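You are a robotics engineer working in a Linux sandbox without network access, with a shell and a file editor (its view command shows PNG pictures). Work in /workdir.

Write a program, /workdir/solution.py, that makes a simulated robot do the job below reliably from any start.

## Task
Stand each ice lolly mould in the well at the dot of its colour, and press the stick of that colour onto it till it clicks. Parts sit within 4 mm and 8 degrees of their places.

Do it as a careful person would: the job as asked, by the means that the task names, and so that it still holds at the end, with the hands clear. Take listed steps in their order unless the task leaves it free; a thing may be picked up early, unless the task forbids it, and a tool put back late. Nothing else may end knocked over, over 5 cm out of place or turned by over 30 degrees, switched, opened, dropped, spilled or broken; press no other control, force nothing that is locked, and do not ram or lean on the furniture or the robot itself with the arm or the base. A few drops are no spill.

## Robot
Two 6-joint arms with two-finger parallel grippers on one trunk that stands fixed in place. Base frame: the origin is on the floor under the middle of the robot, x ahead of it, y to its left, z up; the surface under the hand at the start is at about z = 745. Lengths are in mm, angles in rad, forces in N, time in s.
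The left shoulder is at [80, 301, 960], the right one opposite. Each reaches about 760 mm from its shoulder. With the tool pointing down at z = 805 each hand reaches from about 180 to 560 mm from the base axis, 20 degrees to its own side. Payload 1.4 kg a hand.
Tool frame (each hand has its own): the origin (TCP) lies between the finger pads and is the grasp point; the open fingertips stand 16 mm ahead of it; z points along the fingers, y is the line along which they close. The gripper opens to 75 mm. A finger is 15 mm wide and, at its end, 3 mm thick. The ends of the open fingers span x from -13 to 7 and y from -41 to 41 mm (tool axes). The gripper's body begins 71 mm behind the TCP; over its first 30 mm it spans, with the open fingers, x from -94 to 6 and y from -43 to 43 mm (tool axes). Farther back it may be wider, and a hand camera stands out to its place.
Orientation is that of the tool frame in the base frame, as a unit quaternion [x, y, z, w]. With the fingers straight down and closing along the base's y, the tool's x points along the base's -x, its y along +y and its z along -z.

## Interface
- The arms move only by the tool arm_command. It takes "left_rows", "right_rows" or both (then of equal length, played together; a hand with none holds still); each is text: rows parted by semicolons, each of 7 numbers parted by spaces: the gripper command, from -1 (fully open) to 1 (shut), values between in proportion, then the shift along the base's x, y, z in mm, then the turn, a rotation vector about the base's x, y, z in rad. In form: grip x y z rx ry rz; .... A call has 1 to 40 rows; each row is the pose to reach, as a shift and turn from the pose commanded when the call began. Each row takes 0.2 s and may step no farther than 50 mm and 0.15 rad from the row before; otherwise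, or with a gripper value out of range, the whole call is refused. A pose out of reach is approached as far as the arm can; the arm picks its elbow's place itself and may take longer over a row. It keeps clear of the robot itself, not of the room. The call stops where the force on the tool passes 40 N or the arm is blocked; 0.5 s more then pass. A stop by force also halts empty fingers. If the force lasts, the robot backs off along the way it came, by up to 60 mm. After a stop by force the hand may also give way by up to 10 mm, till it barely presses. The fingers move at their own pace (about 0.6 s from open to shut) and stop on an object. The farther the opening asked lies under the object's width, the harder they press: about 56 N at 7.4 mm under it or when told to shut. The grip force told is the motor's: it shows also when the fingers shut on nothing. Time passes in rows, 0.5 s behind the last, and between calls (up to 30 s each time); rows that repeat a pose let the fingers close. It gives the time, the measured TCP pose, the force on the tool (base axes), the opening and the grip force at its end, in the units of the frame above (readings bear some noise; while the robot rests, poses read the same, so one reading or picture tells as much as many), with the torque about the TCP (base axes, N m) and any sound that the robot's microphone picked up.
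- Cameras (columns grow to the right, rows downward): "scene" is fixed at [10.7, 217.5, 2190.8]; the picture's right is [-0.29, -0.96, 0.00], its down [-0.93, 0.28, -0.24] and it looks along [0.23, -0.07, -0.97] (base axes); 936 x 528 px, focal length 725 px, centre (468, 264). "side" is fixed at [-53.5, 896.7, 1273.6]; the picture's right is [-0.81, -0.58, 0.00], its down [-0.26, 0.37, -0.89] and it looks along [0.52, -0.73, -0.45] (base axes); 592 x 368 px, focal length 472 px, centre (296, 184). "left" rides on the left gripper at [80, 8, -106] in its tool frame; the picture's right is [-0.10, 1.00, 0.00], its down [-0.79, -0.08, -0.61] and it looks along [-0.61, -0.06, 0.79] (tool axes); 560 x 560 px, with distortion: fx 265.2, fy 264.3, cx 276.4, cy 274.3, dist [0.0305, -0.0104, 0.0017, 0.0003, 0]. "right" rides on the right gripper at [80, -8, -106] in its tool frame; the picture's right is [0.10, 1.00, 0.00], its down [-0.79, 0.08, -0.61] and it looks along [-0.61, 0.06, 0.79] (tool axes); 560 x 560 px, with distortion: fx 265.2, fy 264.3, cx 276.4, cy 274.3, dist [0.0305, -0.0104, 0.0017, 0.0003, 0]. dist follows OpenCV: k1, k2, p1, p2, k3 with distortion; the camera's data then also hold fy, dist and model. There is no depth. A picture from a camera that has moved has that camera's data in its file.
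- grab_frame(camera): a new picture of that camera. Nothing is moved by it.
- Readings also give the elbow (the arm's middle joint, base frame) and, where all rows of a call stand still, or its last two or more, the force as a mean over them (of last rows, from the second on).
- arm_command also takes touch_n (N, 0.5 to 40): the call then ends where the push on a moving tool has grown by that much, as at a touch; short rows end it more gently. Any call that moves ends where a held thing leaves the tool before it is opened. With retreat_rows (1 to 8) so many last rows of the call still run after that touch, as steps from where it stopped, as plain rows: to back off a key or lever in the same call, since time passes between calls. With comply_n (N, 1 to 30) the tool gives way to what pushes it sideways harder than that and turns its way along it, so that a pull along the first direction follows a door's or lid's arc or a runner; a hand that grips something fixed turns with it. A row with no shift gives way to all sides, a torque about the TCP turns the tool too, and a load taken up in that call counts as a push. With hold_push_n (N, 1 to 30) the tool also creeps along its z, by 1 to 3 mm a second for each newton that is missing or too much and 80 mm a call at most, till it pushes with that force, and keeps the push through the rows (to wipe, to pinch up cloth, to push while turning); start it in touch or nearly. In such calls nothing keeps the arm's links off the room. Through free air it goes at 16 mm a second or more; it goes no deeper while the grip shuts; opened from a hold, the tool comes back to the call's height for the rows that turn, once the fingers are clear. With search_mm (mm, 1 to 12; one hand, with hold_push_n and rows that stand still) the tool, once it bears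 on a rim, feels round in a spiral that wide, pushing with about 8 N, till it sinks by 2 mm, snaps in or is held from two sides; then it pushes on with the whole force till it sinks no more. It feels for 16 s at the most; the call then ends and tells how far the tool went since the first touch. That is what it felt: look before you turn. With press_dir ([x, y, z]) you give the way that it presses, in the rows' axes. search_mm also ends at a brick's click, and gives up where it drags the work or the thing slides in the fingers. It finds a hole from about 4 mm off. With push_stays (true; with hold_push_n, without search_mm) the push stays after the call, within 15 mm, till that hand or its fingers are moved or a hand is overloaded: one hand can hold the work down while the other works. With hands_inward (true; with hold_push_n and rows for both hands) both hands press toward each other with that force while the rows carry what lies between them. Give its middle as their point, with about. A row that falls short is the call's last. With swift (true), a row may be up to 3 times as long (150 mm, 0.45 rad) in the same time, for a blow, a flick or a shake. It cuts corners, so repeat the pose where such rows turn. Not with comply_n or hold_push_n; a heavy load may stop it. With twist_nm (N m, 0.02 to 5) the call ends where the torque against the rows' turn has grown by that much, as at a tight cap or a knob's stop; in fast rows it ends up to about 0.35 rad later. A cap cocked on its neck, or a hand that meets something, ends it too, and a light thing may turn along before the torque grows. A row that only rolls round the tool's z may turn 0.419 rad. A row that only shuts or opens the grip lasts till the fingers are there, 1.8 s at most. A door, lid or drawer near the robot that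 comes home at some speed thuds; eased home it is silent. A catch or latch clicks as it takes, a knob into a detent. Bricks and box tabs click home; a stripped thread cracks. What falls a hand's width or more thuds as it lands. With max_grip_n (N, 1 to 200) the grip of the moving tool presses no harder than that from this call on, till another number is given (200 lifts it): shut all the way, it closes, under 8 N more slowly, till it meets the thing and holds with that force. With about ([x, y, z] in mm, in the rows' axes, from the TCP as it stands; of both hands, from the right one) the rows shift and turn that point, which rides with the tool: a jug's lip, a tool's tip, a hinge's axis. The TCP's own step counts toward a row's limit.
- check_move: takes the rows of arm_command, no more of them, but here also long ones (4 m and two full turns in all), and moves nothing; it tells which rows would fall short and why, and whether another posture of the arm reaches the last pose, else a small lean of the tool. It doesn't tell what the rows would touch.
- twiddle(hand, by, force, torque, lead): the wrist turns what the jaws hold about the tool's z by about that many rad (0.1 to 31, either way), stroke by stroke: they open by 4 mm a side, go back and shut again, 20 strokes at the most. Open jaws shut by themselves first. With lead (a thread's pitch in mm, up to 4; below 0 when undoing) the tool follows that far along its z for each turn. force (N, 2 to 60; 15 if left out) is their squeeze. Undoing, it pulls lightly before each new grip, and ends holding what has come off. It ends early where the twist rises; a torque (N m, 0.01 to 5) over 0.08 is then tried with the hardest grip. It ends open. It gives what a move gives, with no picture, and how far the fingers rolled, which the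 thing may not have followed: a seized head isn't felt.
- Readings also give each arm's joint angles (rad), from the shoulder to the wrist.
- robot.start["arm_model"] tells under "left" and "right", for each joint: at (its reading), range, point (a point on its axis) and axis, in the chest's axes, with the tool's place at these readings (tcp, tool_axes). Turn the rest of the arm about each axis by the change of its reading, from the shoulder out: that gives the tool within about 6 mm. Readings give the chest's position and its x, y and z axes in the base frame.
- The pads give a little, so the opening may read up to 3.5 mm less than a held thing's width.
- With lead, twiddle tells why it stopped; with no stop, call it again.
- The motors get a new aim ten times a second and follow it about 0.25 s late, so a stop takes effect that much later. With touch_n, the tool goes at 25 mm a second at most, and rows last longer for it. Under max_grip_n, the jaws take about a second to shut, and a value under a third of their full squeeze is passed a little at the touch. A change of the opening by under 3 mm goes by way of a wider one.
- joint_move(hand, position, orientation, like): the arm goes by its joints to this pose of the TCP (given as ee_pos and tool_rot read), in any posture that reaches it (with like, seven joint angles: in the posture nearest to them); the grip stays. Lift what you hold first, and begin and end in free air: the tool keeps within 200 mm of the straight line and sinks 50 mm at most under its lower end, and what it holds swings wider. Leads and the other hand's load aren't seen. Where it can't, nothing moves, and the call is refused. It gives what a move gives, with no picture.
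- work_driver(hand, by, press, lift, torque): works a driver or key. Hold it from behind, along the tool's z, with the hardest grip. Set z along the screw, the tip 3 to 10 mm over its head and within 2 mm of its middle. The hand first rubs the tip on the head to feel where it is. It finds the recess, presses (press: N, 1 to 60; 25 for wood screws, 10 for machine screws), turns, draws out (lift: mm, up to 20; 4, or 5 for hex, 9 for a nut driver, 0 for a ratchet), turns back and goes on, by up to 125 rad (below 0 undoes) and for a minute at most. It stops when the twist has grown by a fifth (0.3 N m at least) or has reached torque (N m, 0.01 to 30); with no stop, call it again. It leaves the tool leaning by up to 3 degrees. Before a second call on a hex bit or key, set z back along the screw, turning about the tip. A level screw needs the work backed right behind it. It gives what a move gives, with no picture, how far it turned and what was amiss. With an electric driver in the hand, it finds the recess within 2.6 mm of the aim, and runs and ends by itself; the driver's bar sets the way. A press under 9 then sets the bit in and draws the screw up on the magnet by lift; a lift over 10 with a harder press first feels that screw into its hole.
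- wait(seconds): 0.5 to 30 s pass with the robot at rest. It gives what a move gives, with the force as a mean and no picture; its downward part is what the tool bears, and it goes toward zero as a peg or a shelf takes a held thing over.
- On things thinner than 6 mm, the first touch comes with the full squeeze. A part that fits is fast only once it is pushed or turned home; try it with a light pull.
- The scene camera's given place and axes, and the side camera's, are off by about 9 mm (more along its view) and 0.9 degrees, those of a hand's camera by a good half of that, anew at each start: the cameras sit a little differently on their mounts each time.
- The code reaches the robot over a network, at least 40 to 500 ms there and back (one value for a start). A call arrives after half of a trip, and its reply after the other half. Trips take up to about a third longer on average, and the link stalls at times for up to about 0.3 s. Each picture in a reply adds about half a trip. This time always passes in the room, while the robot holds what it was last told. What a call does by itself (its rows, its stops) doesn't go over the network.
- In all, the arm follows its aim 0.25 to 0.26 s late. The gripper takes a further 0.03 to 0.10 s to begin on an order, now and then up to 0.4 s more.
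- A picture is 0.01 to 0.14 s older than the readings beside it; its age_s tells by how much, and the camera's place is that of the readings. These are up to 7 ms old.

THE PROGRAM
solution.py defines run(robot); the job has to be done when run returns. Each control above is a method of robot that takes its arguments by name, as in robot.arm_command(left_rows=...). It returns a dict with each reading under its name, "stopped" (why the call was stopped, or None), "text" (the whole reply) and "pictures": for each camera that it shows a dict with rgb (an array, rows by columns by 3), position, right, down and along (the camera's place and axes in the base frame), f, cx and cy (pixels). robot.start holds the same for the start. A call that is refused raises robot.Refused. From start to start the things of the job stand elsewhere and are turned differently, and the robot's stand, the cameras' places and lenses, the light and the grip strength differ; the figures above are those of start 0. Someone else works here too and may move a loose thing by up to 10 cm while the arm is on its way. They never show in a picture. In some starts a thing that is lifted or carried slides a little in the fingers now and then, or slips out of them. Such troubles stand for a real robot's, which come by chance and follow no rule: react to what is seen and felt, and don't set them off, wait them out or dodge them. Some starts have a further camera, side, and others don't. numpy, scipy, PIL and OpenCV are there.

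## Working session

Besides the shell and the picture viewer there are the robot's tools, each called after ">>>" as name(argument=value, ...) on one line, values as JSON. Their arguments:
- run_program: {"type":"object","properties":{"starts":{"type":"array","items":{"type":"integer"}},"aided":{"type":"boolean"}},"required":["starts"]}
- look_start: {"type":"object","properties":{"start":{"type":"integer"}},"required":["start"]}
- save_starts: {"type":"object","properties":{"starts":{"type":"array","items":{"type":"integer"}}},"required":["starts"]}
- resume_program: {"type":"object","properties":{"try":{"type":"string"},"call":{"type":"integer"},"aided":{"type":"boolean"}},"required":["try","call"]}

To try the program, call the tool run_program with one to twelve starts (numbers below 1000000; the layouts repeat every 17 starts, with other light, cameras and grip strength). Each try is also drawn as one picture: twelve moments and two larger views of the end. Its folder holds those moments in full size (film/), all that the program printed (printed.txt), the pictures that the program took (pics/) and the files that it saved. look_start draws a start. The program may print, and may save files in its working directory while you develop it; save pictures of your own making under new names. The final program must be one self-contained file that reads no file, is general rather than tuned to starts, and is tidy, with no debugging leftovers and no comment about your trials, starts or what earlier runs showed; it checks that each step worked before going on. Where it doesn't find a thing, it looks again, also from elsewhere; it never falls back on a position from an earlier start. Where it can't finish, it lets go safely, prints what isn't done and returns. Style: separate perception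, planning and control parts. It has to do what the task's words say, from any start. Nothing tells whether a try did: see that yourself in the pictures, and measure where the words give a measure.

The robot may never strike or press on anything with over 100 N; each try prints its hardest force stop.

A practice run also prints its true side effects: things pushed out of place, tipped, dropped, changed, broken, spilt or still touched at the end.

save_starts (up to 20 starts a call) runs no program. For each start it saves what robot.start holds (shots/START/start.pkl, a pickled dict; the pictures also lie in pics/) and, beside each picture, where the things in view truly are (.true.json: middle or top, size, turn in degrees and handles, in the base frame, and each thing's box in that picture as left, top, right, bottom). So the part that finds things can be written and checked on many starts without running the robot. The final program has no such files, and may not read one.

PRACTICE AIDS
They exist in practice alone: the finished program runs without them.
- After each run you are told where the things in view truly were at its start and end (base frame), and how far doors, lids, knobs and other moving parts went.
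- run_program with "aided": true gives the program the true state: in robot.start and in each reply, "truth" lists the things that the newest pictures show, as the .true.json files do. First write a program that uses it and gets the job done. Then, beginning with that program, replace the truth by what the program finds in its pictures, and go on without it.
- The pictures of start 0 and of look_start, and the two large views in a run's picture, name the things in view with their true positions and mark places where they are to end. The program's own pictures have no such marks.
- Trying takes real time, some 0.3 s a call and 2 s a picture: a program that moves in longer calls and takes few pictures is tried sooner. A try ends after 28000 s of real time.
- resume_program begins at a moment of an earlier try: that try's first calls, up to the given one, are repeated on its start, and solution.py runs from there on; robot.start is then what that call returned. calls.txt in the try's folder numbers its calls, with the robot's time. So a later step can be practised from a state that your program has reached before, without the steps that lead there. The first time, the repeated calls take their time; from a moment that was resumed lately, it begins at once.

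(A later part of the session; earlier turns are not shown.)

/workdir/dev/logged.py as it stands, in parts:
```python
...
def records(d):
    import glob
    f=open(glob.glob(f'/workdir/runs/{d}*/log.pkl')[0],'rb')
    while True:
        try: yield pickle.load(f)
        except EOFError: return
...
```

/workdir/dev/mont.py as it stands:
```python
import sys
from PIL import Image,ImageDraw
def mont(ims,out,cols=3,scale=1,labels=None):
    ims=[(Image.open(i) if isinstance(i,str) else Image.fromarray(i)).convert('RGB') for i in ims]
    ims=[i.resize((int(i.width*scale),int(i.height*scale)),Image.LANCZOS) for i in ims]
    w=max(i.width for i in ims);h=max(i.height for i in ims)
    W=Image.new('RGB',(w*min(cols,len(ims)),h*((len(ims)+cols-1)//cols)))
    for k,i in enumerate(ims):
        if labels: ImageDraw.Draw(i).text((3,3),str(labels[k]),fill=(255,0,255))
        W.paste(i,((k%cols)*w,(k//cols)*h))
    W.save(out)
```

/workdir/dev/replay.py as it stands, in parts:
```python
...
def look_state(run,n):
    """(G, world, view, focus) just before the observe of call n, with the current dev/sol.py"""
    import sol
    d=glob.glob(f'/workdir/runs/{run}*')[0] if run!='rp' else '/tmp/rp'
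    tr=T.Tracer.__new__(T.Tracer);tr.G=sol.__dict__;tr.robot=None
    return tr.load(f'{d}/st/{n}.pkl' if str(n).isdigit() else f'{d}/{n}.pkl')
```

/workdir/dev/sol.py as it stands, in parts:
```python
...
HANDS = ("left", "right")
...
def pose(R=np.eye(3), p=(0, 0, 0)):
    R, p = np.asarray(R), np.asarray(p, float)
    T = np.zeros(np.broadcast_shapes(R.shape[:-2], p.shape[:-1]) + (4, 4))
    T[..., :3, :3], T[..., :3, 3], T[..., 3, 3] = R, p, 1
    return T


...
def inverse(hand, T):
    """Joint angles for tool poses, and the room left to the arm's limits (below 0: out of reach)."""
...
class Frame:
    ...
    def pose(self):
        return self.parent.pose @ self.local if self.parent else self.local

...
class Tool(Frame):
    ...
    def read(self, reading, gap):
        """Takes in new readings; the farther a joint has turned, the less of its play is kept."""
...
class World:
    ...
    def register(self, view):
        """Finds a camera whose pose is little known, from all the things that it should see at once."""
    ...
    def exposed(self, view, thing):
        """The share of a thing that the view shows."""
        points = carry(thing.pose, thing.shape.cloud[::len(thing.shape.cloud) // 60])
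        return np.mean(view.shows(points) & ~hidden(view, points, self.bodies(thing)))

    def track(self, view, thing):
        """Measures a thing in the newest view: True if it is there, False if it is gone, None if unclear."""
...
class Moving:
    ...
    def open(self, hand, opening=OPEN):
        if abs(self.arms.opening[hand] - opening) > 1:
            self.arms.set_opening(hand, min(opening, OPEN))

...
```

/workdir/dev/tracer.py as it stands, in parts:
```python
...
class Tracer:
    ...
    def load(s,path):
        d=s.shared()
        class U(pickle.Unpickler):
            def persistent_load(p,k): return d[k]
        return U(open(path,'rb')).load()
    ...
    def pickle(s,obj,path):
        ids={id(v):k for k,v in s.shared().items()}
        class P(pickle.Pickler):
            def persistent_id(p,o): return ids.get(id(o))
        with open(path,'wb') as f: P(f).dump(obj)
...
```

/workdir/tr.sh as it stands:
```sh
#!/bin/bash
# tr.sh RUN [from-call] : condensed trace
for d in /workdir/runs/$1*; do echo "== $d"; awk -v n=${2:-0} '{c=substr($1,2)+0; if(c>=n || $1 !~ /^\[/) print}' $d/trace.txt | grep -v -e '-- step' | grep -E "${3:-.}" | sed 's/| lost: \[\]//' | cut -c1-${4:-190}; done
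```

```bash
cd /workdir; export OMP_NUM_THREADS=1 OPENBLAS_NUM_THREADS=1; cat src/a_geometry.py | sed -n 85,155p; cat dev/sync.py; cat > dev/jt.py <<'E'
"""jt.py RUN a b: commanded vs read joints (mrad), commands integrated from rows"""
import sys
sys.path.insert(0,'/workdir/dev')
import numpy as np,sol
from sol import *
from logged import records
np.set_printoptions(precision=0,suppress=True,linewidth=200)
run,a,b=sys.argv[1],int(sys.argv[2]),int(sys.argv[3])
cmd={}
P=lambda r,h:pose(Rotation.from_quat(r[h+'_tool_rot']).as_matrix(),r[h+'_ee_pos'])
for n,(name,k,r) in enumerate(records(run)):
    if n==0: cmd={h:P(r,h) for h in HANDS}
    if name=='arm_command':
        h='left' if 'left_rows' in k else 'right';v=np.array(k[h+'_rows'].split(';')[-1].split(),float)
        cmd[h]=pose(Rotation.from_rotvec(v[4:]).as_matrix()@cmd[h][:3,:3],cmd[h][:3,3]+v[1:4])
        if r['stopped']: cmd[h]=P(r,h)
        if n>=a:
            qc,room=inverse(h,cmd[h]);q=inverse(h,P(r,h))[0]
            print(n,h,'cmd',qc*1000,'room %.2f'%room,'lag',(qc-q)*1000,'told',np.array(r[h+'_joint angles'])*1000,'dpos',(cmd[h]-P(r,h))[:3,3])
    if n>=b: break
E
python3 dev/jt.py 021_start9 23 36
```

```text
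    R, A = T[:3, :3], np.zeros((6, 6))
    A[:3, :3] = A[3:, 3:] = R
    A[:3, 3:] = np.cross(T[:3, 3], R, axisb=0, axisc=0)
    return A


def apart(A, B):
    """Distance and angle between two poses."""
    v = to_vector(inv(A) @ B)
    return np.linalg.norm(v[..., :3], axis=-1), np.linalg.norm(v[..., 3:], axis=-1)


def lines_through(start, poses, spacing):
    """Poses about that many mm apart on the straight lines from a start through some poses."""
    steps = []
    for A, B in zip([start, *poses], poses):
        v = to_vector(inv(A) @ B)
        shares = np.linspace(0, 1, int(max(np.linalg.norm(v[:3]), 100 * np.linalg.norm(v[3:])) / spacing) + 2)[1:, None]
        steps.append(A @ pose(Rotation.from_rotvec(shares * v[3:]).as_matrix(), shares * v[:3]))
    return np.concatenate(steps)


def tool_pose(p, yaw=0.0, tilt=0.0):
    """Tool at p that points down, leaning by tilt toward the direction yaw."""
    return pose(p=p) @ turn(2, yaw) @ turn(1, -np.asarray(tilt)) @ pose(POINT_DOWN)


def link_frames(hand, a):
    """Frames of the six links and of the tool."""
    offsets = ((60, 300 * SIDE[hand], 960), (20, 0, 0), (0, 0, UPPER_ARM), (245, 0, 60), (0, 0, -74), (0, 0, -35.3))
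    T, frames = np.eye(4), []
    for j, offset in enumerate(offsets):
        step = turn(JOINT_AXES[j], a[..., j])
        step[..., :3, 3] = offset
        T = T @ step
        frames.append(T)
    return frames + [T @ pose(POINT_DOWN, (-44, 0, -131))]


def forward(hand, a):
    return link_frames(hand, np.asarray(a, float))[-1]


def inverse(hand, T):
    """Joint angles for tool poses, and the room left to the arm's limits (below 0: out of reach)."""
    R = T[..., :3, :3]
    wrist = T[..., :3, 3] + R @ np.array([-44, 0, -166.3]) - np.array([60, 300 * SIDE[hand], 960])
    yaw = np.arctan2(wrist[..., 1], wrist[..., 0])
    M = turn(2, -yaw)[..., :3, :3] @ R @ POINT_DOWN
    swing = -np.arcsin(np.clip(M[..., 1, 2], -1, 1))
    pitch = np.arctan2(M[..., 0, 2], M[..., 2, 2])
    roll = np.arctan2(M[..., 1, 0], M[..., 1, 1])
    x = np.hypot(wrist[..., 0], wrist[..., 1]) - 20 + 74 * np.sin(pitch)
    z = wrist[..., 2] + 74 * np.cos(pitch)
    span = np.hypot(x, z)
    bend = np.arccos(np.clip((span ** 2 - UPPER_ARM ** 2 - FOREARM ** 2) / (2 * UPPER_ARM * FOREARM), -1, 1))
    shoulder = np.arctan2(x, z) - np.arctan2(FOREARM * np.sin(bend), UPPER_ARM + FOREARM * np.cos(bend))
    elbow = bend - np.arctan2(245, 60)
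    a = np.stack([yaw, shoulder, elbow, pitch - shoulder - elbow, swing, roll], -1)
    return a, np.minimum(joint_room(a), (UPPER_ARM + FOREARM - span) / 100)


def joint_room(a):
    return np.minimum(a - JOINT_LOW, JOINT_HIGH - a).min(-1)


def tool_jacobian(hand, a):
    """Small motion of the tool, in its own frame, for a turn of each joint."""
    frames = link_frames(hand, a)
    back = inv(frames[-1])
    return np.stack([adjoint(back @ F)[:, 3 + k] for F, k in zip(frames, JOINT_AXES)], 1)
import sys
sys.path.insert(0,'/workdir/dev')
from logged import records
import numpy as np,sol
from scipy.spatial.transform import Rotation as R
np.set_printoptions(precision=2,suppress=True,linewidth=200)
run=sys.argv[1];cmd={};shown=0;prev={}
def rd(r,h): return sol.pose(R.from_quat(r[h+'_tool_rot']).as_matrix(),r[h+'_ee_pos'])
for n,(name,k,r) in enumerate(records(run)):
    if n==0: cmd={h:rd(r,h) for h in sol.HANDS}
    if name!='arm_command': continue
    h='left' if 'left_rows' in k else 'right';rows=np.array([[float(x) for x in row.split()] for row in k[h+'_rows'].split(';')])
    Ts=np.array([sol.pose(R.from_rotvec(v[4:]).as_matrix()@cmd[h][:3,:3],cmd[h][:3,3]+v[1:4]) for v in rows]);cmd[h]=Ts[-1]
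    if r['stopped']: cmd[h]=rd(r,h)
    d=sol.apart(cmd[h],rd(r,h))[0]
    if d>25 and prev.get(h,0)<25 and abs(r[h+'_ft_force'][2])<3 and shown<4:
        shown+=1;print(n,h,'off %.0f'%d,cmd[h][:3,3],r[h+'_ee_pos'],sol.inverse(h,cmd[h]),sol.inverse(h,rd(r,h))[0],'minroom',sol.inverse(h,Ts)[1].min());print(r['text'][:700]);print({k:v for k,v in r.items() if 'ee_pos' in k})
    prev[h]=d
23 left cmd [  168.  1003.  -442. -1462.   415.   814.] room 0.50 lag [ -6.  15.  -3. -23.   9.   7.] told [-175.  990.    0. 1129.  134. 1976.  806.] dpos [ 4. -2. -4.]
25 left cmd [  197.  1145.  -642. -1398.   452.   752.] room 0.30 lag [  4.  24. -28.  21.  13.  -0.] told [-192. 1124.    0.  951.  159. 2009.  754.] dpos [-2.  5. -7.]
27 left cmd [  190.  1120.  -567. -1465.   468.   767.] room 0.37 lag [ -0. -13.  14. -24.   8.   3.] told [-190. 1131.    0.  995.  124. 2030.  763.] dpos [2. 2. 7.]
28 left cmd [  187.  1134.  -611. -1486.   473.   764.] room 0.33 lag [ -1.   6.  -1. -10.   8.   0.] told [-188. 1127.    0.  962.   96. 2035.  763.] dpos [ 1.  1. -2.]
29 left cmd [  191.  1127.  -582. -1476.   444.   762.] room 0.36 lag [ 1. -4.  9.  1. -6.  1.] told [-190. 1131.    0.  981.   94. 2021.  763.] dpos [-1. -1. -1.]
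30 left cmd [  211.  1286.  -855. -1331.   452.   754.] room 0.15 lag [ 5. 14. -8.  8. -6. -4.] told [-208. 1271.    0.  726.  230. 2028.  757.] dpos [-2.  2. -8.]
32 left cmd [  204.  1271.  -830. -1359.   458.   775.] room 0.16 lag [  1.  -4.  23. -22.  -0.   5.] told [-202. 1274.    0.  717.  234. 2028.  770.] dpos [-1.  0. -3.]
33 left cmd [  200.  1275.  -820. -1371.   477.   769.] room 0.17 lag [ -1.  -8.   4. -10.   7.   0.] told [-202. 1281.    0.  749.  206. 2039.  768.] dpos [2. 1. 5.]
34 left cmd [  199.  1284.  -870. -1327.   486.   768.] room 0.14 lag [-2. 13. -6.  7. 12.  0.] told [-201. 1271.    0.  707.  237. 2044.  768.] dpos [-2.  0. -7.]
35 left cmd [  203.  1270.  -828. -1360.   453.   767.] room 0.16 lag [ 2. -9. -5.  1. -8.  1.] told [-202. 1279.    0.  747.  211. 2032.  766.] dpos [2. 1. 8.]
36 left cmd [  144.  1016.  -452. -1460.   503.   810.] room 0.49 lag [ -2. -24.  14. -15.  -1.   6.] told [-147. 1038.    0. 1108.  122. 2073.  803.] dpos [ 2. -1. 12.]
```

```bash
cd /workdir; export OMP_NUM_THREADS=1 OPENBLAS_NUM_THREADS=1; python3 ovz.py 021_start9 364:bs 375:bs 386:bs 464:gs 2>&1 | tail -3; ./tr.sh 021_start9 384 . 200 | awk '{c=substr($1,2)+0; if (c<399 || (c>=432 && c<470)) print}'
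```

```text
    return U(open(path,'rb')).load()
             ~~~~^^^^^^^^^^^
FileNotFoundError: [Errno 2] No such file or directory: '/workdir/runs/021_start9/st/386.pkl'
== /workdir/runs/021_start9
[384 t892 r1295]   look left blue stick:True 2.2mm 2.5d 
[384 t892 r1297]   found blue stick 1.17 at [598. -75. 767.] tilt 107 true [604.0, -89.0, 766.0] tilt 106
[384 t892 r1301] PICK blue stick right h5 ah6 mis-5/0 sp14 c6.0 total 6.6 least 1.5 tooltilt 33 at [598. -75. 767.] tilt 107 true [604.0, -89.0, 766.0] tilt 106
[387 t912 r1321]   look right blue stick:True 3.8mm 2.3d 
[387 t912 r1321]   adjusted h5 ah6 mis-5/-1 sp14 c1.3
[389 t914 r1325]   look right blue stick:None 0.0mm 0.0d 
[392 t920 r1331]   settle 6.8->2.2 in 3
[394 t922 r1335]   look right blue stick:True 1.1mm 0.5d 
[394 t922 r1335]   settle 1.5->1.5 in 0
[395 t924 r1337]   took gap 10.9 of 11.9 F [-1.9 -0.4  0.6]
[396 t924 r1339]   look right blue stick:True 0.9mm 2.0d 
[432 t1004 r1461]   look right blue mould:True 0.2mm 0.1d; blue stick:True 0.3mm 0.3d 
[432 t1004 r1461]   HOME blue stick [0.2 0.2 0.4] true [494.0, 92.0, 819.0] tilt 0
[432 t1004 r1464] PICK green stick left h3 ah11 mis19/-4 sp21 c12.3 total 13.1 least 1.5 tooltilt 34 at [487.  19. 771.] tilt 109 true [497.0, 9.0, 772.0] tilt 108
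[437 t1023 r1483]   look left green stick:True 1.3mm 0.2d 
[437 t1023 r1483]   adjusted h3 ah10 mis18/-4 sp20 c3.6
[440 t1028 r1488]   look left green stick:True 0.8mm 0.1d 
[443 t1033 r1493]   settle 4.4->2.6 in 3
[445 t1035 r1497]   look left green stick:True 1.3mm 0.2d 
[448 t1040 r1502]   settle 2.1->0.8 in 3
[449 t1041 r1503]   took gap 27.3 of 29.1 F [-1.   0.6  2.1]
[450 t1041 r1505]   look left green stick:True 0.4mm 17.4d 
[452 t1046 r1512]   look left green stick:True 0.4mm 1.3d 
[452 t1046 r1513] HANDOVER green stick from left h4 ah7 mis0/-0 sp20 c1.2 cost 9.2
[455 t1057 r1528]   look right green stick:True 3.7mm 2.6d 
[457 t1060 r1533]   look right green stick:True 0.6mm 1.2d 
[458 t1063 r1538]   settle 0.9->0.9 in 0
[459 t1064 r1539]   took gap 2.6 of 3.6 F [ 1.6 -0.2  0.9]
[464 t1076 r1560]   look right green stick:None 0.0mm 0.0d 
[464 t1076 r1560] EXAMINE green stick
[465 t1076 r1562]   find_held 1.10
[465 t1076 r1562]   examined 1.10
[465 t1076 r1562] HANDOVER green stick from right h0 ah4 mis-0/0 sp20 c0.7 cost 4.1
```

View /workdir/v/a.png

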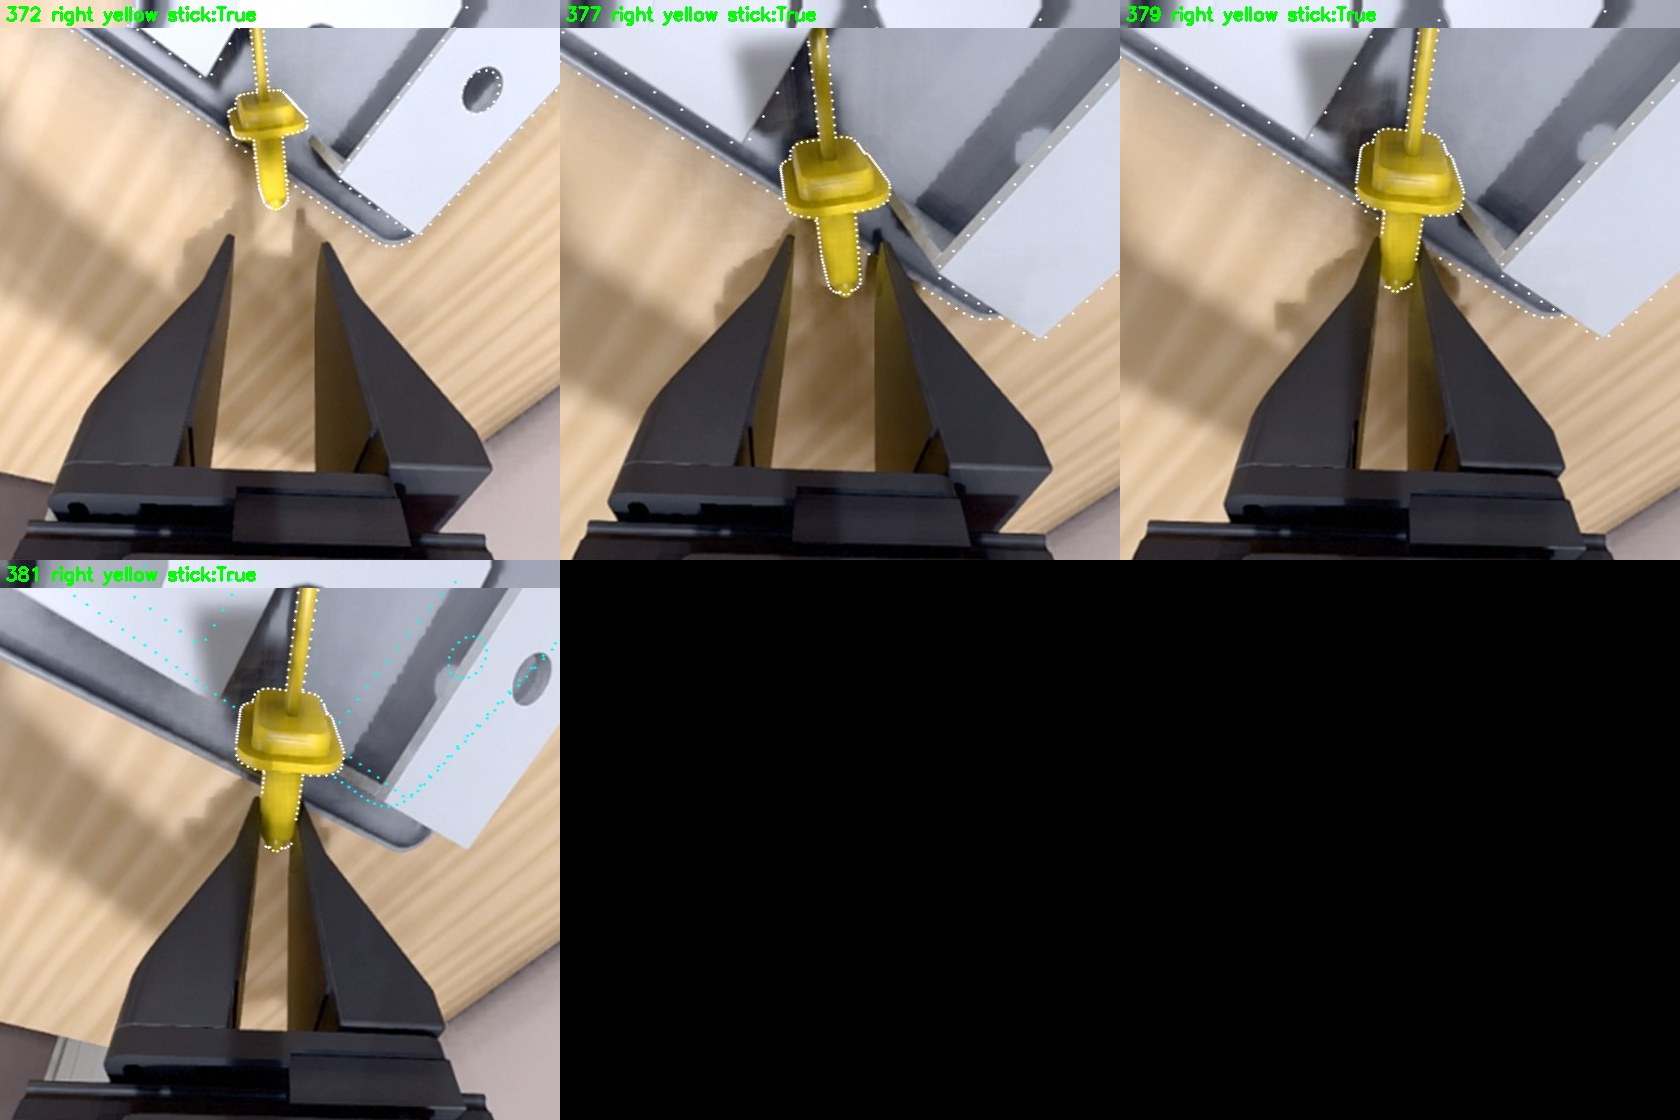

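```bash
cd /workdir; cat src/c_vision.py
```

```text
# ======================================================================================
# Perception: pictures, and fitting shapes to them
# ======================================================================================

HUE_RANGES = {"red": (-22, -12, 12, 17), "orange": (13, 18, 31, 37), "yellow": (35, 40, 60, 70),
              "green": (62, 75, 135, 150), "teal": (150, 160, 185, 193), "blue": (188, 196, 230, 245)}
SHADED_AS = {"orange": "red", "yellow": "orange"}


class View:
    """A picture, freed of distortion, with maps that tell how much each pixel shows a feature."""

    def __init__(self, camera, picture):
        self.camera, self.rgb = camera, picture["rgb"]
        self.focal = np.array([picture["f"], picture.get("fy", picture["f"])])
        self.middle = np.array([picture["cx"], picture["cy"]]) - 0.5
        if "dist" in picture:
            K = np.array([[self.focal[0], 0, self.middle[0]], [0, self.focal[1], self.middle[1]], [0, 0, 1]])
            maps = cv2.initUndistortRectifyMap(K, np.array(picture["dist"], float), None, K, self.rgb.shape[1::-1], cv2.CV_32FC1)
            self.rgb = cv2.remap(self.rgb, *maps, cv2.INTER_CUBIC, borderMode=cv2.BORDER_REPLICATE)
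        axes = np.stack([picture["right"], picture["down"], picture["along"]], 1)
        self.pose = pose(Rotation.from_matrix(axes).as_matrix(), picture["position"])
        self.size = np.array(self.rgb.shape[1::-1])
        self.robot = []
        self.maps = {}

    def project(self, points):
        """Pixels and depths of base frame points."""
        X = (points - self.pose[:3, 3]) @ self.pose[:3, :3]
        return X[..., :2] / np.maximum(X[..., 2:], 1) * self.focal + self.middle, X[..., 2]

    def shows(self, points, border=3):
        pixels, depth = self.project(points)
        return (depth > 20) & (pixels >= border).all(-1) & (pixels <= self.size - 1 - border).all(-1)

    def rays(self, pixels):
        flat = (np.asarray(pixels, float) - self.middle) / self.focal
        return np.concatenate([flat, np.ones_like(flat[..., :1])], -1) @ self.pose[:3, :3].T

    def at_height(self, pixels, z):
        rays = self.rays(pixels)
        return self.pose[:3, 3] + rays * (z - self.pose[2, 3]) / np.minimum(rays[..., 2:], -1e-3)

    def scale(self, point):
        """Pixels for each mm at that point."""
        return self.focal[0] / max(self.project(point)[1], 30)

    @cached_property
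    def masked(self):
        return footprint(self, self.robot) > 0

    @cached_property
    def smooth(self):
        return cv2.GaussianBlur(self.rgb.astype(np.float32), (0, 0), 0.6)

    @cached_property
    def hsv(self):
        hue, saturation, value = cv2.split(cv2.cvtColor(self.smooth, cv2.COLOR_RGB2HSV))
        return (hue + 60) % 360 - 60, saturation, value

    @cached_property
    def wood(self):
        """The table's hue, and for each pixel the saturation that the table has at its brightness."""
        hue, saturation, value = (c[::3, ::3].ravel() for c in self.hsv)
        wooden = (hue > 24) & (hue < 42) & (saturation > 0.25) & (saturation < 0.8) & (value > 60)
        level, tint = 1.0, 32.0
        usual = lambda v: np.interp(v, (0, 60, 110, 160, 210, 255), (0.9, 0.82, 0.7, 0.55, 0.43, 0.32))
        if wooden.mean() > 0.04:
            tint = float(np.median(hue[wooden]))
            level = float(np.clip(np.median(saturation[wooden] / usual(value[wooden])), 0.75, 1.3))
        table = np.minimum(level * usual(np.arange(256)), 0.88).astype(np.float32)
        return tint, table[self.hsv[2].astype(np.uint8)]

    def cast(self, colour):
        """How strongly the light alone tints white and grey things with a colour's hue."""
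        hue, saturation, value = (c[::3, ::3] for c in self.hsv)
        a, _, _, d = HUE_RANGES[colour]
        tinted = np.where((hue > a) & (hue < d), saturation, 0)[(saturation < 0.33) & (value > 70)]
        return 1.0 if colour == "orange" else max(0.04, np.percentile(np.append(tinted, 0), 93))

    def feature(self, name):
        if name not in self.maps:
            self.maps[name] = self.compute(name).astype(np.float32)
        return self.maps[name]

    def compute(self, name):
        hue, saturation, value = self.hsv
        if name == "light":
            return 2.0 * np.log(self.smooth @ np.float32([0.3, 0.5, 0.2]) + 30)
        if name == "dark":
            return ramp(value, 150, 40) * ramp(saturation * value, 55, 25)
        if name.startswith("maybe "):
            colour = name[6:]
            shaded = self.feature(SHADED_AS.get(colour, colour)) * ramp(value, 170, 120)
            a, b, c, d = HUE_RANGES[colour]
            glare = ramp(hue, a, b) * ramp(hue, d, c) * ramp(saturation - self.cast(colour), 0.03, 0.1) * ramp(value, 130, 180)
            return np.maximum.reduce([self.feature(colour), shaded, glare, ramp(value, 50, 25)])
        tint, wood = self.wood
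        if name == "pale":
            return ramp(saturation / wood, 0.95, 0.4) * ramp(value, 35, 70)
        a, b, c, d = HUE_RANGES[name]
        if name in ("orange", "yellow"):
            off = hue - tint + 32
            beyond = (saturation - wood) / (1 - wood)
            lean = np.clip((32 - off) / 16 if name == "orange" else (off - 36) / 14, -0.3, 0.5)
            return ramp(off, a, b) * ramp(off, d, c) * ramp(beyond + lean, 0.25, 0.7) * ramp(value, 25, 50)
        strong = ramp(saturation, 0.35, 0.55) if name == "red" else ramp(saturation - self.cast(name), 0.08, 0.28)
        return ramp(hue, a, b) * ramp(hue, d, c) * strong * ramp(saturation * value, 10, 24)


def sample(image, pixels):
    pixels = pixels.astype(np.float32)
    return cv2.remap(image, pixels[..., 0], pixels[..., 1], cv2.INTER_LINEAR, borderMode=cv2.BORDER_REPLICATE)


def crossings(shape, eye, points, grow=0.0):
    """Where the ray from the eye (0) through each point (1) enters each block; inf if it misses."""
    entry = np.full((len(points), len(shape.blocks)), np.inf)
    rays = points - eye
    ways = unit(rays)
    for k, block in enumerate(shape.blocks):
        to_block = block.centre - eye
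        near = np.flatnonzero(to_block @ to_block - (ways @ to_block) ** 2 < (block.radius + 2 * abs(grow)) ** 2)
        if len(near):
            speed = rays[near] @ block.planes[:, :3].T
            t = (grow - block.planes[:, :3] @ eye - block.planes[:, 3]) / np.where(np.abs(speed) < 1e-9, 1e-9, speed)
            first, last = np.where(speed < 0, t, -np.inf).max(1), np.where(speed < 0, np.inf, t).min(1)
            entry[near, k] = np.where((first < last) & (last > 0), first, np.inf)
    return entry


def hidden(view, points, bodies):
    return blocked(view.pose[:3, 3], points, [*bodies, *view.robot])


def blocked(eye, points, bodies):
    """Which points lie behind one of the bodies (shape, pose, margin)."""
    covered = np.zeros(len(points), bool)
    ways = unit(points - eye)
    for shape, T, margin in bodies:
        to_body = T[:3, :3] @ shape.centre + T[:3, 3] - eye
        near = ~covered & (to_body @ to_body - (ways @ to_body) ** 2 < (shape.radius + 2 * margin) ** 2)
        if near.any():
            back = inv(T)
            local_eye, local = carry(back, eye[None])[0], carry(back, points[near])
            reach = 1 - (3 * margin + 1) / np.linalg.norm(local - local_eye, axis=1)
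            covered[near] = crossings(shape, local_eye, local, margin).min(1) < reach
    return covered


class Edges:
    """The edge points of a shape that a view should show, and the edges found near them.

    Bodies may hide the shape, and its outline doesn't show against a twin of its own colour.
    """

    CHOICES = 3

    def __init__(self, view, shape, T, colour, bodies, twins=()):
        self.view = view
        eye = carry(inv(T), view.pose[None, :3, 3])[0]
        sight = unit(eye - shape.points)
        facing1, facing2 = (sight * shape.face1).sum(1), (sight * shape.face2).sum(1)
        keep = np.where(shape.owner < 0, facing1 > 0.15, facing1 * facing2 < 0)
        keep &= view.shows(carry(T, shape.points)) & (np.abs((sight * shape.tangents).sum(1)) < 0.97)
        index = np.flatnonzero(keep)
        owner = shape.owner[index]
        outside = shape.points[index] + np.where(owner < 0, 0, 0.4)[:, None] * shape.outward[index]
        entry = crossings(shape, eye, outside, -0.05)
        entry[owner[:, None] == np.arange(len(shape.blocks))] = np.inf
        index = index[entry.min(1) > np.where(owner < 0, 0.998, 1e9)]
        index = index[~hidden(view, carry(T, shape.points[index]), bodies)]
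        beyond = carry(T, eye + 3 * (shape.points[index] - eye))
        index = index[(shape.owner[index] < 0) | ~blocked(view.pose[:3, 3], beyond, twins)]
        self.points = shape.points[index]
        self.features = np.where(shape.features[index] == "own", colour or "", shape.features[index])
        pixels = view.project(carry(T, self.points))[0]
        along = view.project(carry(T, self.points + 0.1 * shape.tangents[index]))[0] - pixels
        out = view.project(carry(T, self.points + 0.1 * shape.outward[index]))[0] - pixels
        normals = unit(along[:, ::-1] * (1, -1))
        self.normals = normals * np.where((normals * out).sum(1) < 0, -1, 1)[:, None]
        self.pixels = pixels

    def search(self, reach):
        """Finds for each point the strongest drops of its feature along the outward normal."""
        n = len(self.points)
        steps = np.arange(-reach - 1.5, reach + 1.6, 0.5)
        lines = self.pixels[:, None] + steps[:, None] * self.normals[:, None]
        profile = np.zeros((n, len(steps)), np.float32)
        for name in np.unique(self.features):
            rows = self.features == name
            profile[rows] = sample(self.view.feature(name), lines[rows])
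        drop = profile[:, :-4] - profile[:, 4:]
        peak = np.where((drop[:, 1:-1] >= drop[:, :-2]) & (drop[:, 1:-1] > drop[:, 2:]), drop[:, 1:-1], 0)
        best = np.argsort(-peak, 1)[:, :self.CHOICES]
        rows = np.arange(n)[:, None]
        before, at, after = (drop[rows, best + k] for k in range(3))
        self.offsets = steps[best + 3] + 0.25 * (before - after) / np.minimum(before - 2 * at + after, -1e-6)
        self.strength = ramp(peak[rows, best], 0.08, 0.35)
        self.offsets[self.strength == 0] = 0

    def sharpen(self):
        """Moves each edge found to where the colour itself is halfway between its two sides."""
        steps = np.arange(-3, 3.1, 0.5)
        lines = self.pixels[:, None, None] + (self.offsets[..., None] + steps)[..., None] * self.normals[:, None, None]
        colour = sample(self.view.smooth, lines.reshape(len(lines), -1, 2)).reshape(len(lines), -1, len(steps), 3)
        contrast = colour[:, :, 2] - colour[:, :, -3]
        slope = ((colour[:, :, :-2] - colour[:, :, 2:]) * unit(contrast)[:, :, None]).sum(-1)
        weight = np.maximum(slope - 0.4 * slope.max(-1, keepdims=True), 0) * np.exp(-(steps[1:-1] / 2.5) ** 2)
        self.offsets = self.offsets + (weight * steps[1:-1]).sum(-1) / (weight.sum(-1) + 1e-6)

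    def equations(self, T, tolerance):
        """Slopes by a small motion of the shape, misses in pixels, and weights."""
        view = self.view
        relative = inv(view.pose) @ T
        X = carry(relative, self.points)
        flat = X[:, :2] / X[:, 2:]
        moved = ((flat * view.focal + view.middle - self.pixels) * self.normals).sum(1)
        misses = self.offsets - moved[:, None]
        weights = self.strength / (1 + (misses / tolerance) ** 2) ** 2
        rows, choice = np.arange(len(X)), weights.argmax(1)
        pull = self.normals * view.focal / X[:, 2:]
        slope = np.c_[pull, -(pull * flat).sum(1)] @ relative[:3, :3]
        return np.c_[slope, np.cross(self.points, slope)], misses[rows, choice], weights[rows, choice]


class Fit:
    """A shape's pose drawn onto the edges in some views, starting from T and held by a prior.

    Blur and glare make a thing look a little thicker or thinner, so each kind of edge may swell.
    """

    SWELL = 0.35

    def __init__(self, views, shape, T, covariance, colour=None, bodies=(), twins=(), reaches=(10, 5, 3), prior=None):
        self.pose, self.support, self.count = T, 0.0, 0
        self.information, self.pull = np.zeros((6, 6)), np.zeros(6)
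        prior, stiffness = T if prior is None else prior, np.linalg.inv(covariance)
        for reach in reaches:
            self.edges = [e for e in (Edges(v, shape, self.pose, colour, bodies, twins) for v in views) if len(e.points) > 3]
            if not self.edges:
                return
            for edges in self.edges:
                edges.search(reach)
                if reach <= 3:
                    edges.sharpen()
            shading = np.concatenate([e.features == "light" for e in self.edges])
            for tolerance in (reach, 0.7 * reach, 0.5 * reach, 0.4 * reach):
                J, miss, weight = (np.concatenate(x) for x in zip(*(e.equations(self.pose, tolerance) for e in self.edges)))
                weight = weight / (max(1.0, 0.25 * reach) ** 2 * (0.5 + weight.sum() / 150))
                J = np.c_[J, shading, ~shading]
                H, g = J.T @ (J * weight[:, None]), J.T @ (miss * weight)
                swell = H[:6, 6:] / (np.diag(H)[6:] + self.SWELL ** -2)
                self.information, self.pull = H[:6, :6] - swell @ H[6:, :6], g[:6] - swell @ g[6:]
                step = np.linalg.solve(self.information + stiffness, self.pull + stiffness @ to_vector(inv(self.pose) @ prior))
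                self.pose = self.pose @ from_vector(step)
                self.pull = self.pull - self.information @ step
        weights = np.concatenate([e.equations(self.pose, 2.5)[2] for e in self.edges])
        self.support, self.count = float(weights.mean()), len(weights)
        self.covariance = np.linalg.inv(self.information + stiffness)


def spread(mm, degrees):
    """Covariance of a pose from its deviations; each may be one number or three."""
    return np.diag(np.concatenate([np.broadcast_to(mm, 3), rad(np.broadcast_to(degrees, 3))]) ** 2.0)


def paint(canvas, outlines):
    """Fills the convex hull of each set of pixels."""
    for pixels in outlines:
        hull = cv2.convexHull(np.clip(pixels * 16, -1e6, 1e6).astype(np.int32))
        cv2.fillConvexPoly(canvas, hull, 1, cv2.LINE_8, 4)
    return canvas


def footprint(view, bodies):
    """Mask of the pixels that the bodies cover."""
    canvas = np.zeros(view.size[::-1], np.uint8)
    for shape, T, _ in bodies:
        seen = (view.project(carry(T, block.corners)) for block in shape.blocks)
        paint(canvas, [pixels for pixels, depth in seen if depth.min() > 10])
    return canvas


class Overlap:
    """How well a shape at a pose covers the pixels of its colour, in square mm; a hole is a miss well inside the outline."""

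    def __init__(self, view, shape, T, colour, bodies, twins):
        centre = carry(T, shape.centre[None])[0]
        middle, depth = view.project(centre)
        self.hit = self.miss = self.hole = self.stray = 0.0
        if depth < 40:
            return
        cell = max(1.0, 1.5 * view.scale(centre))
        corners = view.project(carry(T, shape.corners))[0]
        low = np.maximum(corners.min(0) - 14 * cell, 0)
        high = np.minimum(corners.max(0) + 14 * cell, view.size - 1)
        if (high - low < 2 * cell).any():
            return
        grid = np.stack(np.meshgrid(*(np.arange(a, b, cell) for a, b in zip(low, high))), -1)
        coloured = sample(view.feature(colour), grid)
        canvas = np.zeros(coloured.shape, np.uint8)
        paint(canvas, [(view.project(carry(T, b.corners))[0] - low) / cell for b in shape.blocks])
        eye = view.pose[:3, 3]
        rays = view.rays(grid[canvas > 0])
        local = carry(inv(T), np.vstack([eye, eye + rays]))
        entry = crossings(shape, local[0], local[1:]).min(1)
        on = np.isfinite(entry)
        visible = ~hidden(view, eye + rays[on] * entry[on, None], bodies)
        inside, maybe = (image[canvas > 0][on] for image in (coloured, sample(view.feature("maybe " + colour), grid)))
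        near = cv2.dilate(canvas, np.ones((3, 3), np.uint8)) > 0
        for twin, twin_pose, _ in twins:
            other = paint(np.zeros_like(canvas), [(view.project(carry(twin_pose, b.corners))[0] - low) / cell for b in twin.blocks])
            near |= cv2.dilate(other, np.ones((5, 5), np.uint8)) > 0
        area = (cell / view.scale(centre)) ** 2
        self.hit = area * float((inside * np.where(visible, 1, 0.6)).sum())
        missing = ramp(maybe, 0.6, 0) * visible
        self.miss = area * float(missing.sum())
        self.hole = area * float((missing * cv2.erode(canvas, np.ones((3, 3), np.uint8))[canvas > 0][on]).sum())
        self.stray = area * float(ramp(coloured[~near], 0.4, 1).sum())

    @property
    def filled(self):
        return self.hit / (self.hit + self.hole + 0.3 * (self.miss - self.hole) + 1)


def patches(view, colour, excluded):
    """Middles of the patches of a colour, largest first, as pixels."""
    mask = ((view.feature(colour) > 0.5) & (excluded == 0)).astype(np.uint8)
    _, _, stats, middles = cv2.connectedComponentsWithStats(cv2.morphologyEx(mask, cv2.MORPH_CLOSE, np.ones((3, 3), np.uint8)))
    found = []
    for area, middle in zip(stats[1:, cv2.CC_STAT_AREA], middles[1:]):
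        point = view.at_height(middle, TABLE_Z + 25)
        if 130 < point[0] < 900 and abs(point[1]) < 900 and area / view.scale(point) ** 2 > 35:
            found.append((area / view.scale(point) ** 2, middle))
    return [middle for _, middle in sorted(found, key=lambda f: -f[0])]


def match_outlines(view, shape, rests, pixel, weights, count):
    """The best poses for a shape near a pixel, out of resting poses that may slide sideways."""
    heights = carry(rests, shape.centre[None])[:, 0, 2]
    anchors = np.array([view.at_height(pixel, z) for z in heights])
    poses = rests.copy()
    poses[:, :2, 3] += anchors[:, :2] - carry(rests, shape.centre[None])[:, 0, :2]
    cell = max(1.0, 2.0 * view.scale(anchors[0]))
    blocks = [(view.project(carry(poses, b.corners))[0] - pixel) / cell for b in shape.blocks if b.radius > 7]
    half = int(min(max(np.abs(b).max() for b in blocks) + 1, 60))
    slide = int(42 * view.scale(anchors[0]) / cell)
    steps = np.arange(-half - slide, half + slide + 1) * cell
    grid = (np.stack(np.meshgrid(steps, steps), -1) + pixel).astype(np.float32)
    field = cv2.remap(weights, grid[..., 0], grid[..., 1], cv2.INTER_LINEAR, borderValue=-0.2)
    scores = []
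    for k in range(len(poses)):
        template = paint(np.zeros((2 * half + 1,) * 2, np.float32), [b[k] + half for b in blocks])
        _, score, _, place = cv2.minMaxLoc(cv2.matchTemplate(field, template, cv2.TM_CCORR))
        poses[k, :3, 3] += view.at_height(pixel + (np.array(place) - slide) * cell, heights[k]) - anchors[k]
        scores.append(score)
    chosen = []
    for k in np.argsort(scores)[::-1]:
        if all(abs(poses[k, :3, 2] @ T[:3, 2]) < 0.93 or poses[k, :3, 2] @ T[:3, 2] < 0 or abs(poses[k, :3, 0] @ T[:3, 0]) < 0.85 for T in chosen):
            chosen.append(poses[k])
            if len(chosen) == count:
                break
    return chosen


def resting_poses(shape, attitudes):
    """Poses at the origin for each (tilt, roll, height of the lowest point) and every 15 degrees of yaw."""
    poses = []
    for tilt, roll, lowest in attitudes:
        T = turn(1, rad(tilt)) @ turn(2, rad(roll))
        T[2, 3] = TABLE_Z + lowest - carry(T, shape.corners)[:, 2].min()
        poses.append(turn(2, rad(np.arange(0, 360 if tilt % 180 else 180, 15))) @ T)
    return np.concatenate(poses)


def rate_poses(view, feature, inside, outside, poses):
    """For each pose, how much better the inside points show a feature than the outside points."""
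    image = cv2.blur(np.where(view.masked, np.float32(0.4), view.feature(feature)), (3, 3))
    scores = []
    for some in np.array_split(poses, len(poses) // 4000 + 1):
        pixels = view.project(carry(some, np.vstack([inside, outside])))[0].astype(np.float32)
        values = cv2.remap(image, pixels[..., 0], pixels[..., 1], cv2.INTER_LINEAR, borderValue=0.4)
        scores.append(values[:, :len(inside)].mean(1) - values[:, len(inside):].sum(1) / max(1, len(outside)))
    return np.concatenate(scores)


def best_apart(poses, scores, count, mm, angle):
    """The best-scoring poses that differ from each other."""
    chosen = []
    for k in np.argsort(-scores)[:400]:
        if all(d > mm or a > angle for d, a in (apart(T, poses[k]) for T in chosen)):
            chosen.append(poses[k])
            if len(chosen) == count:
                break
    return chosen
```

```bash
cd /workdir; export OMP_NUM_THREADS=1 OPENBLAS_NUM_THREADS=1; rm v/a.png; python3 ovz.py 021_start9 364:bs 375:bs 389:bs 464:gs 2>&1 | tail -3
```

```text
(no output)
```

View /workdir/v/a.png

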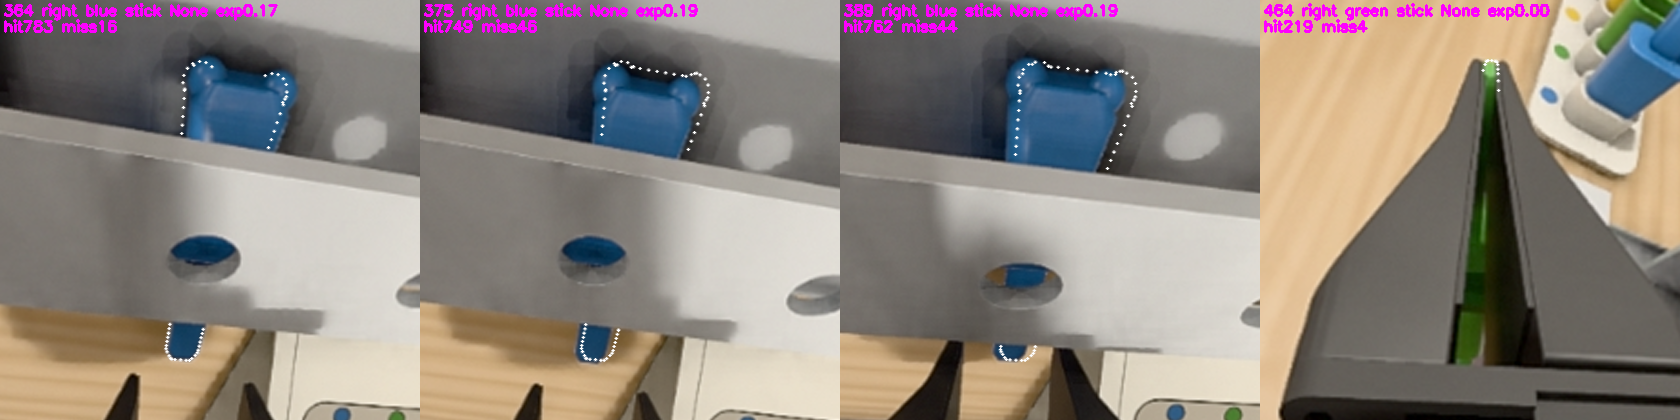

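```bash
cd /workdir; export OMP_NUM_THREADS=1 OPENBLAS_NUM_THREADS=1; cat > dev/jumps.py <<'E'
"""jumps.py RUN..: things that moved while no hand came near"""
import sys,glob,os
sys.path.insert(0,'/workdir/dev')
import numpy as np
from logged import records
for pat in sys.argv[1:]:
  for d in sorted(glob.glob(f'/workdir/runs/{pat}*')):
    if not os.path.exists(d+'/log.pkl'): continue
    last={};near={};cnt=0
    import pickle
    f=open(d+'/log.pkl','rb');n=-1
    while True:
        try: rec=pickle.load(f);n+=1
        except Exception: break
        if not isinstance(rec,tuple) or len(rec)!=3 or not isinstance(rec[2],dict): break
        name,k,r=rec
        for nm in last:
            for h in('left','right'):
                if h+'_ee_pos' in r: near[nm]=min(near.get(nm,999),np.linalg.norm(last[nm][1]-r[h+'_ee_pos']))
        if name in('grab_frame','start'):
            for t in r.get('truth') or []:
                nm=t['name'];c=np.array(t['centre']);cnt+=1
                if nm in last and np.linalg.norm(c-last[nm][1])>8 and near.get(nm,999)>55 and 'tray' not in nm or nm in last and 'tray' in nm and np.linalg.norm(c-last[nm][1])>8: print(d[14:],last[nm][0],'->',n,'t',r['time_s'],nm,last[nm][1],c,t['tilt'],'near %.0f'%near.get(nm,999))
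                last[nm]=(n,c);near[nm]=999
E
python3 dev/jumps.py 01 02
```

```text
Traceback (most recent call last):
  File "/workdir/dev/jumps.py", line 23, in <module>
    if nm in last and np.linalg.norm(c-last[nm][1])>8 and near.get(nm,999)>55 and 'tray' not in nm or nm in last and 'tray' in nm and np.linalg.norm(c-last[nm][1])>8: print(d[14:],last[nm][0],'->',n,'t',r['time_s'],nm,last[nm][1],c,t['tilt'],'near %.0f'%near.get(nm,999))
                                                                                                                                                                                                           ~^^^^^^^^^^
KeyError: 'time_s'
```

```bash
cd /workdir; export OMP_NUM_THREADS=1 OPENBLAS_NUM_THREADS=1; sed -i "s/'t',r\['time_s'\],//" dev/jumps.py; python3 dev/jumps.py 01 02 | cut -c1-150 | head -40
```

```text
011_start0 30 -> 33 orange lolly mould [354. 552. 848.] [516. 271. 877.] 0 near 286
011_start0 59 -> 61 blue lolly mould [336. 403. 851.] [536. 134. 878.] 0 near 342
013_start0 8 -> 10 blue lolly stick [566.   4. 868.] [537. 137. 914.] 1 near 159
017_start0 0 -> 2 blue lolly mould [539. 136. 791.] [546. 136. 795.] 11 near 66
019_start0 30 -> 32 green lolly mould [377. 318. 852.] [530. 179. 876.] 1 near 214
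019_start0 55 -> 57 green lolly stick [335. -21. 762.] [333. -23. 833.] 106 near 86
019_start0 57 -> 60 green lolly stick [333. -23. 833.] [387.  79. 872.] 60 near 112
019_start0 69 -> 71 green lolly stick [386.  79. 871.] [531. 180. 916.] 1 near 194
019_start1 30 -> 32 red lolly mould [535. 520. 857.] [451. 292. 878.] 0 near 250
019_start1 56 -> 58 red lolly stick [421. -47. 765.] [383. -52. 859.] 96 near 139
019_start1 58 -> 61 red lolly stick [383. -52. 859.] [453. 290. 916.] 2 near 238
019_start1 91 -> 95 white lolly stand [513. 223. 763.] [482. 240. 763.] 0 near 106
019_start1 95 -> 97 red lolly mould [400. 301. 873.] [446. 272. 877.] 1 near 61
019_start6 34 -> 36 blue lolly mould [461. 484. 785.] [459. 483. 855.] 1 near 94
019_start6 36 -> 38 blue lolly mould [459. 483. 855.] [569. 175. 875.] 1 near 332
019_start7 30 -> 32 blue lolly mould [359. 608. 852.] [557. 201. 878.] 1 near 458
019_start7 50 -> 52 blue lolly stick [601. 105. 769.] [600. 108. 850.] 97 near 94
019_start7 52 -> 55 blue lolly stick [600. 108. 850.] [388. -91. 882.] 123 near 267
019_start7 64 -> 68 blue lolly stick [387. -91. 881.] [323.  -6. 875.] 82 near 90
019_start7 77 -> 79 blue lolly stick [322.  -6. 874.] [558. 203. 915.] 2 near 326
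019_start7 79 -> 84 blue lolly stick [558. 203. 915.] [197. 561. 976.] 43 near 82
019_start7 84 -> 87 blue lolly stick [197. 561. 976.] [560. 283. 936.] 5 near 264
019_start7 101 -> 103 blue lolly stick [560. 285. 939.] [287. 259. 828.] 74 near 160
019_start7 103 -> 107 blue lolly stick [287. 259. 828.] [278. 276. 769.] 108 near 63
020_start1 30 -> 34 red lolly mould [539. 519. 858.] [452. 291. 878.] 1 near 249
020_start1 58 -> 60 red lolly stick [420. -49. 764.] [394. -74. 852.] 104 near 112
020_start1 60 -> 62 red lolly stick [394. -74. 852.] [296.  81. 804.] 75 near 205
020_start1 76 -> 78 red lolly stick [286.  76. 762.] [286.  74. 833.] 105 near 92
020_start1 78 -> 82 red lolly stick [286.  74. 833.] [403. -84. 873.] 51 near 184
020_start1 91 -> 96 red lolly stick [403. -85. 873.] [453. 292. 917.] 0 near 274
020_start3 34 -> 36 red lolly mould [576. 509. 785.] [572. 507. 849.] 1 near 100
020_start3 36 -> 40 red lolly mould [572. 507. 849.] [575. 225. 882.] 1 near 291
020_start3 68 -> 73 yellow lolly mould [565. 451. 857.] [485. 231. 880.] 0 near 189
020_start3 101 -> 103 red lolly stick [459. -84. 803.] [457. -86. 876.] 0 near 117
020_start3 103 -> 107 red lolly stick [457. -86. 876.] [577. 227. 913.] 2 near 219
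020_start3 140 -> 142 yellow lolly stick [ 412. -109.  766.] [ 372. -111.  845.] 96 near 121
020_start3 142 -> 146 yellow lolly stick [ 372. -111.  845.] [328. -93. 877.] 74 near 67
020_start3 155 -> 159 yellow lolly stick [330. -94. 878.] [485. 231. 917.] 3 near 237
020_start6 33 -> 37 green lolly mould [441. 427. 857.] [535. 211. 877.] 0 near 239
020_start6 68 -> 70 blue lolly mould [461. 486. 785.] [459. 485. 856.] 2 near 90
```

```bash
cd /workdir; export OMP_NUM_THREADS=1 OPENBLAS_NUM_THREADS=1; python3 - <<'E'
s=open('dev/jumps.py').read()
s=s.replace("if nm in last and np.linalg.norm(c-last[nm][1])>8 and near","if nm in last and (c[2]>812 or last[nm][1][2]>812): pass\n                elif nm in last and np.linalg.norm(c-last[nm][1])>8 and near")
open('dev/jumps.py','w').write(s)
E
python3 dev/jumps.py 01 02 | cut -c1-150 | head -30
```

```text
017_start0 0 -> 2 blue lolly mould [539. 136. 791.] [546. 136. 795.] 11 near 66
019_start1 91 -> 95 white lolly stand [513. 223. 763.] [482. 240. 763.] 0 near 106
021_start0 182 -> 187 red lolly stick [436.  26. 766.] [443.  30. 768.] 106 near 60
021_start2 224 -> 226 red lolly stick [ 326. -313.  757.] [ 318. -312.  762.] 106 near 108
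021_start2 379 -> 381 grey tray [ 511. -275.  775.] [ 510. -284.  808.] 14 near 133
021_start2 381 -> 394 grey tray [ 510. -284.  808.] [ 485. -302.  775.] 0 near 261
021_start2 446 -> 450 white lolly stand [500. -12. 763.] [480.   9. 763.] 0 near 131
021_start2 446 -> 450 orange lolly mould [519.  30. 791.] [511.  44. 791.] 0 near 152
021_start2 446 -> 450 yellow lolly mould [500. -12. 791.] [480.  10. 791.] 0 near 113
021_start2 446 -> 450 green lolly mould [481. -54. 791.] [450. -25. 791.] 0 near 80
021_start2 446 -> 450 blue lolly mould [461. -95. 791.] [326.  29. 801.] 70 near 66
```

```bash
cd /workdir; export OMP_NUM_THREADS=1 OPENBLAS_NUM_THREADS=1; cat > dev/t30.py <<'E'
"""stats of failed tracks"""
import sys,glob,os
sys.path.insert(0,'/workdir/dev')
import numpy as np,sol
from replay import look_state
for run in sys.argv[1:]:
    d=glob.glob(f'/workdir/runs/{run}*')[0]
    for n in sorted(int(os.path.basename(f)[:-4]) for f in glob.glob(d+'/st/*.pkl')):
        if run=='021_start2' and n>466: break
        w,v,focus=look_state(run,n);w.register(v)
        for t in w.fixtures[:3]:
            if not t.found or v.camera in sol.HANDS and np.linalg.norm(t.centre-v.pose[:3,3])>380+2*t.shape.radius: continue
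            fits=[];fn=w.fit_near
            def f(*a): r=fn(*a);fits.append(r);return r
            w.fit_near=f;e=w.exposed(v,t);r=w.track(v,t);w.fit_near=fn
            if fits and not r and max(x.support for x in fits)<.35: print(run[4:],n,v.camera,t,r,'exp %.2f'%e,'h %.0f'%(v.pose[2,3]-745),'n',fits[-1].count,'sup',['%.2f'%x.support for x in fits],flush=True)
E
(python3 dev/t30.py 021_start0 021_start9 > /tmp/o1 2>&1 &  python3 dev/t30.py 021_start10 021_start2 > /tmp/o2 2>&1; wait); cat /tmp/o1 /tmp/o2 | awk '$7>0.3' | cut -c1-100 | head -70
```

```text
start2 381 right rack None exp 0.54 h 204 n 204 sup ['0.04', '0.09']
start2 385 left rack None exp 0.52 h 282 n 227 sup ['0.13', '0.16']
start2 387 left rack None exp 0.49 h 272 n 202 sup ['0.09', '0.12']
start2 394 left rack False exp 0.64 h 265 n 238 sup ['0.14', '0.15']
start2 396 scene rack False exp 1.00 h 1500 n 400 sup ['0.12', '0.12']
start2 457 right stand None exp 0.31 h 203 n 193 sup ['0.07', '0.07']
start2 460 right stand None exp 0.49 h 91 n 274 sup ['0.05', '0.08']
start2 464 right stand False exp 0.61 h 187 n 322 sup ['0.06', '0.15']
```

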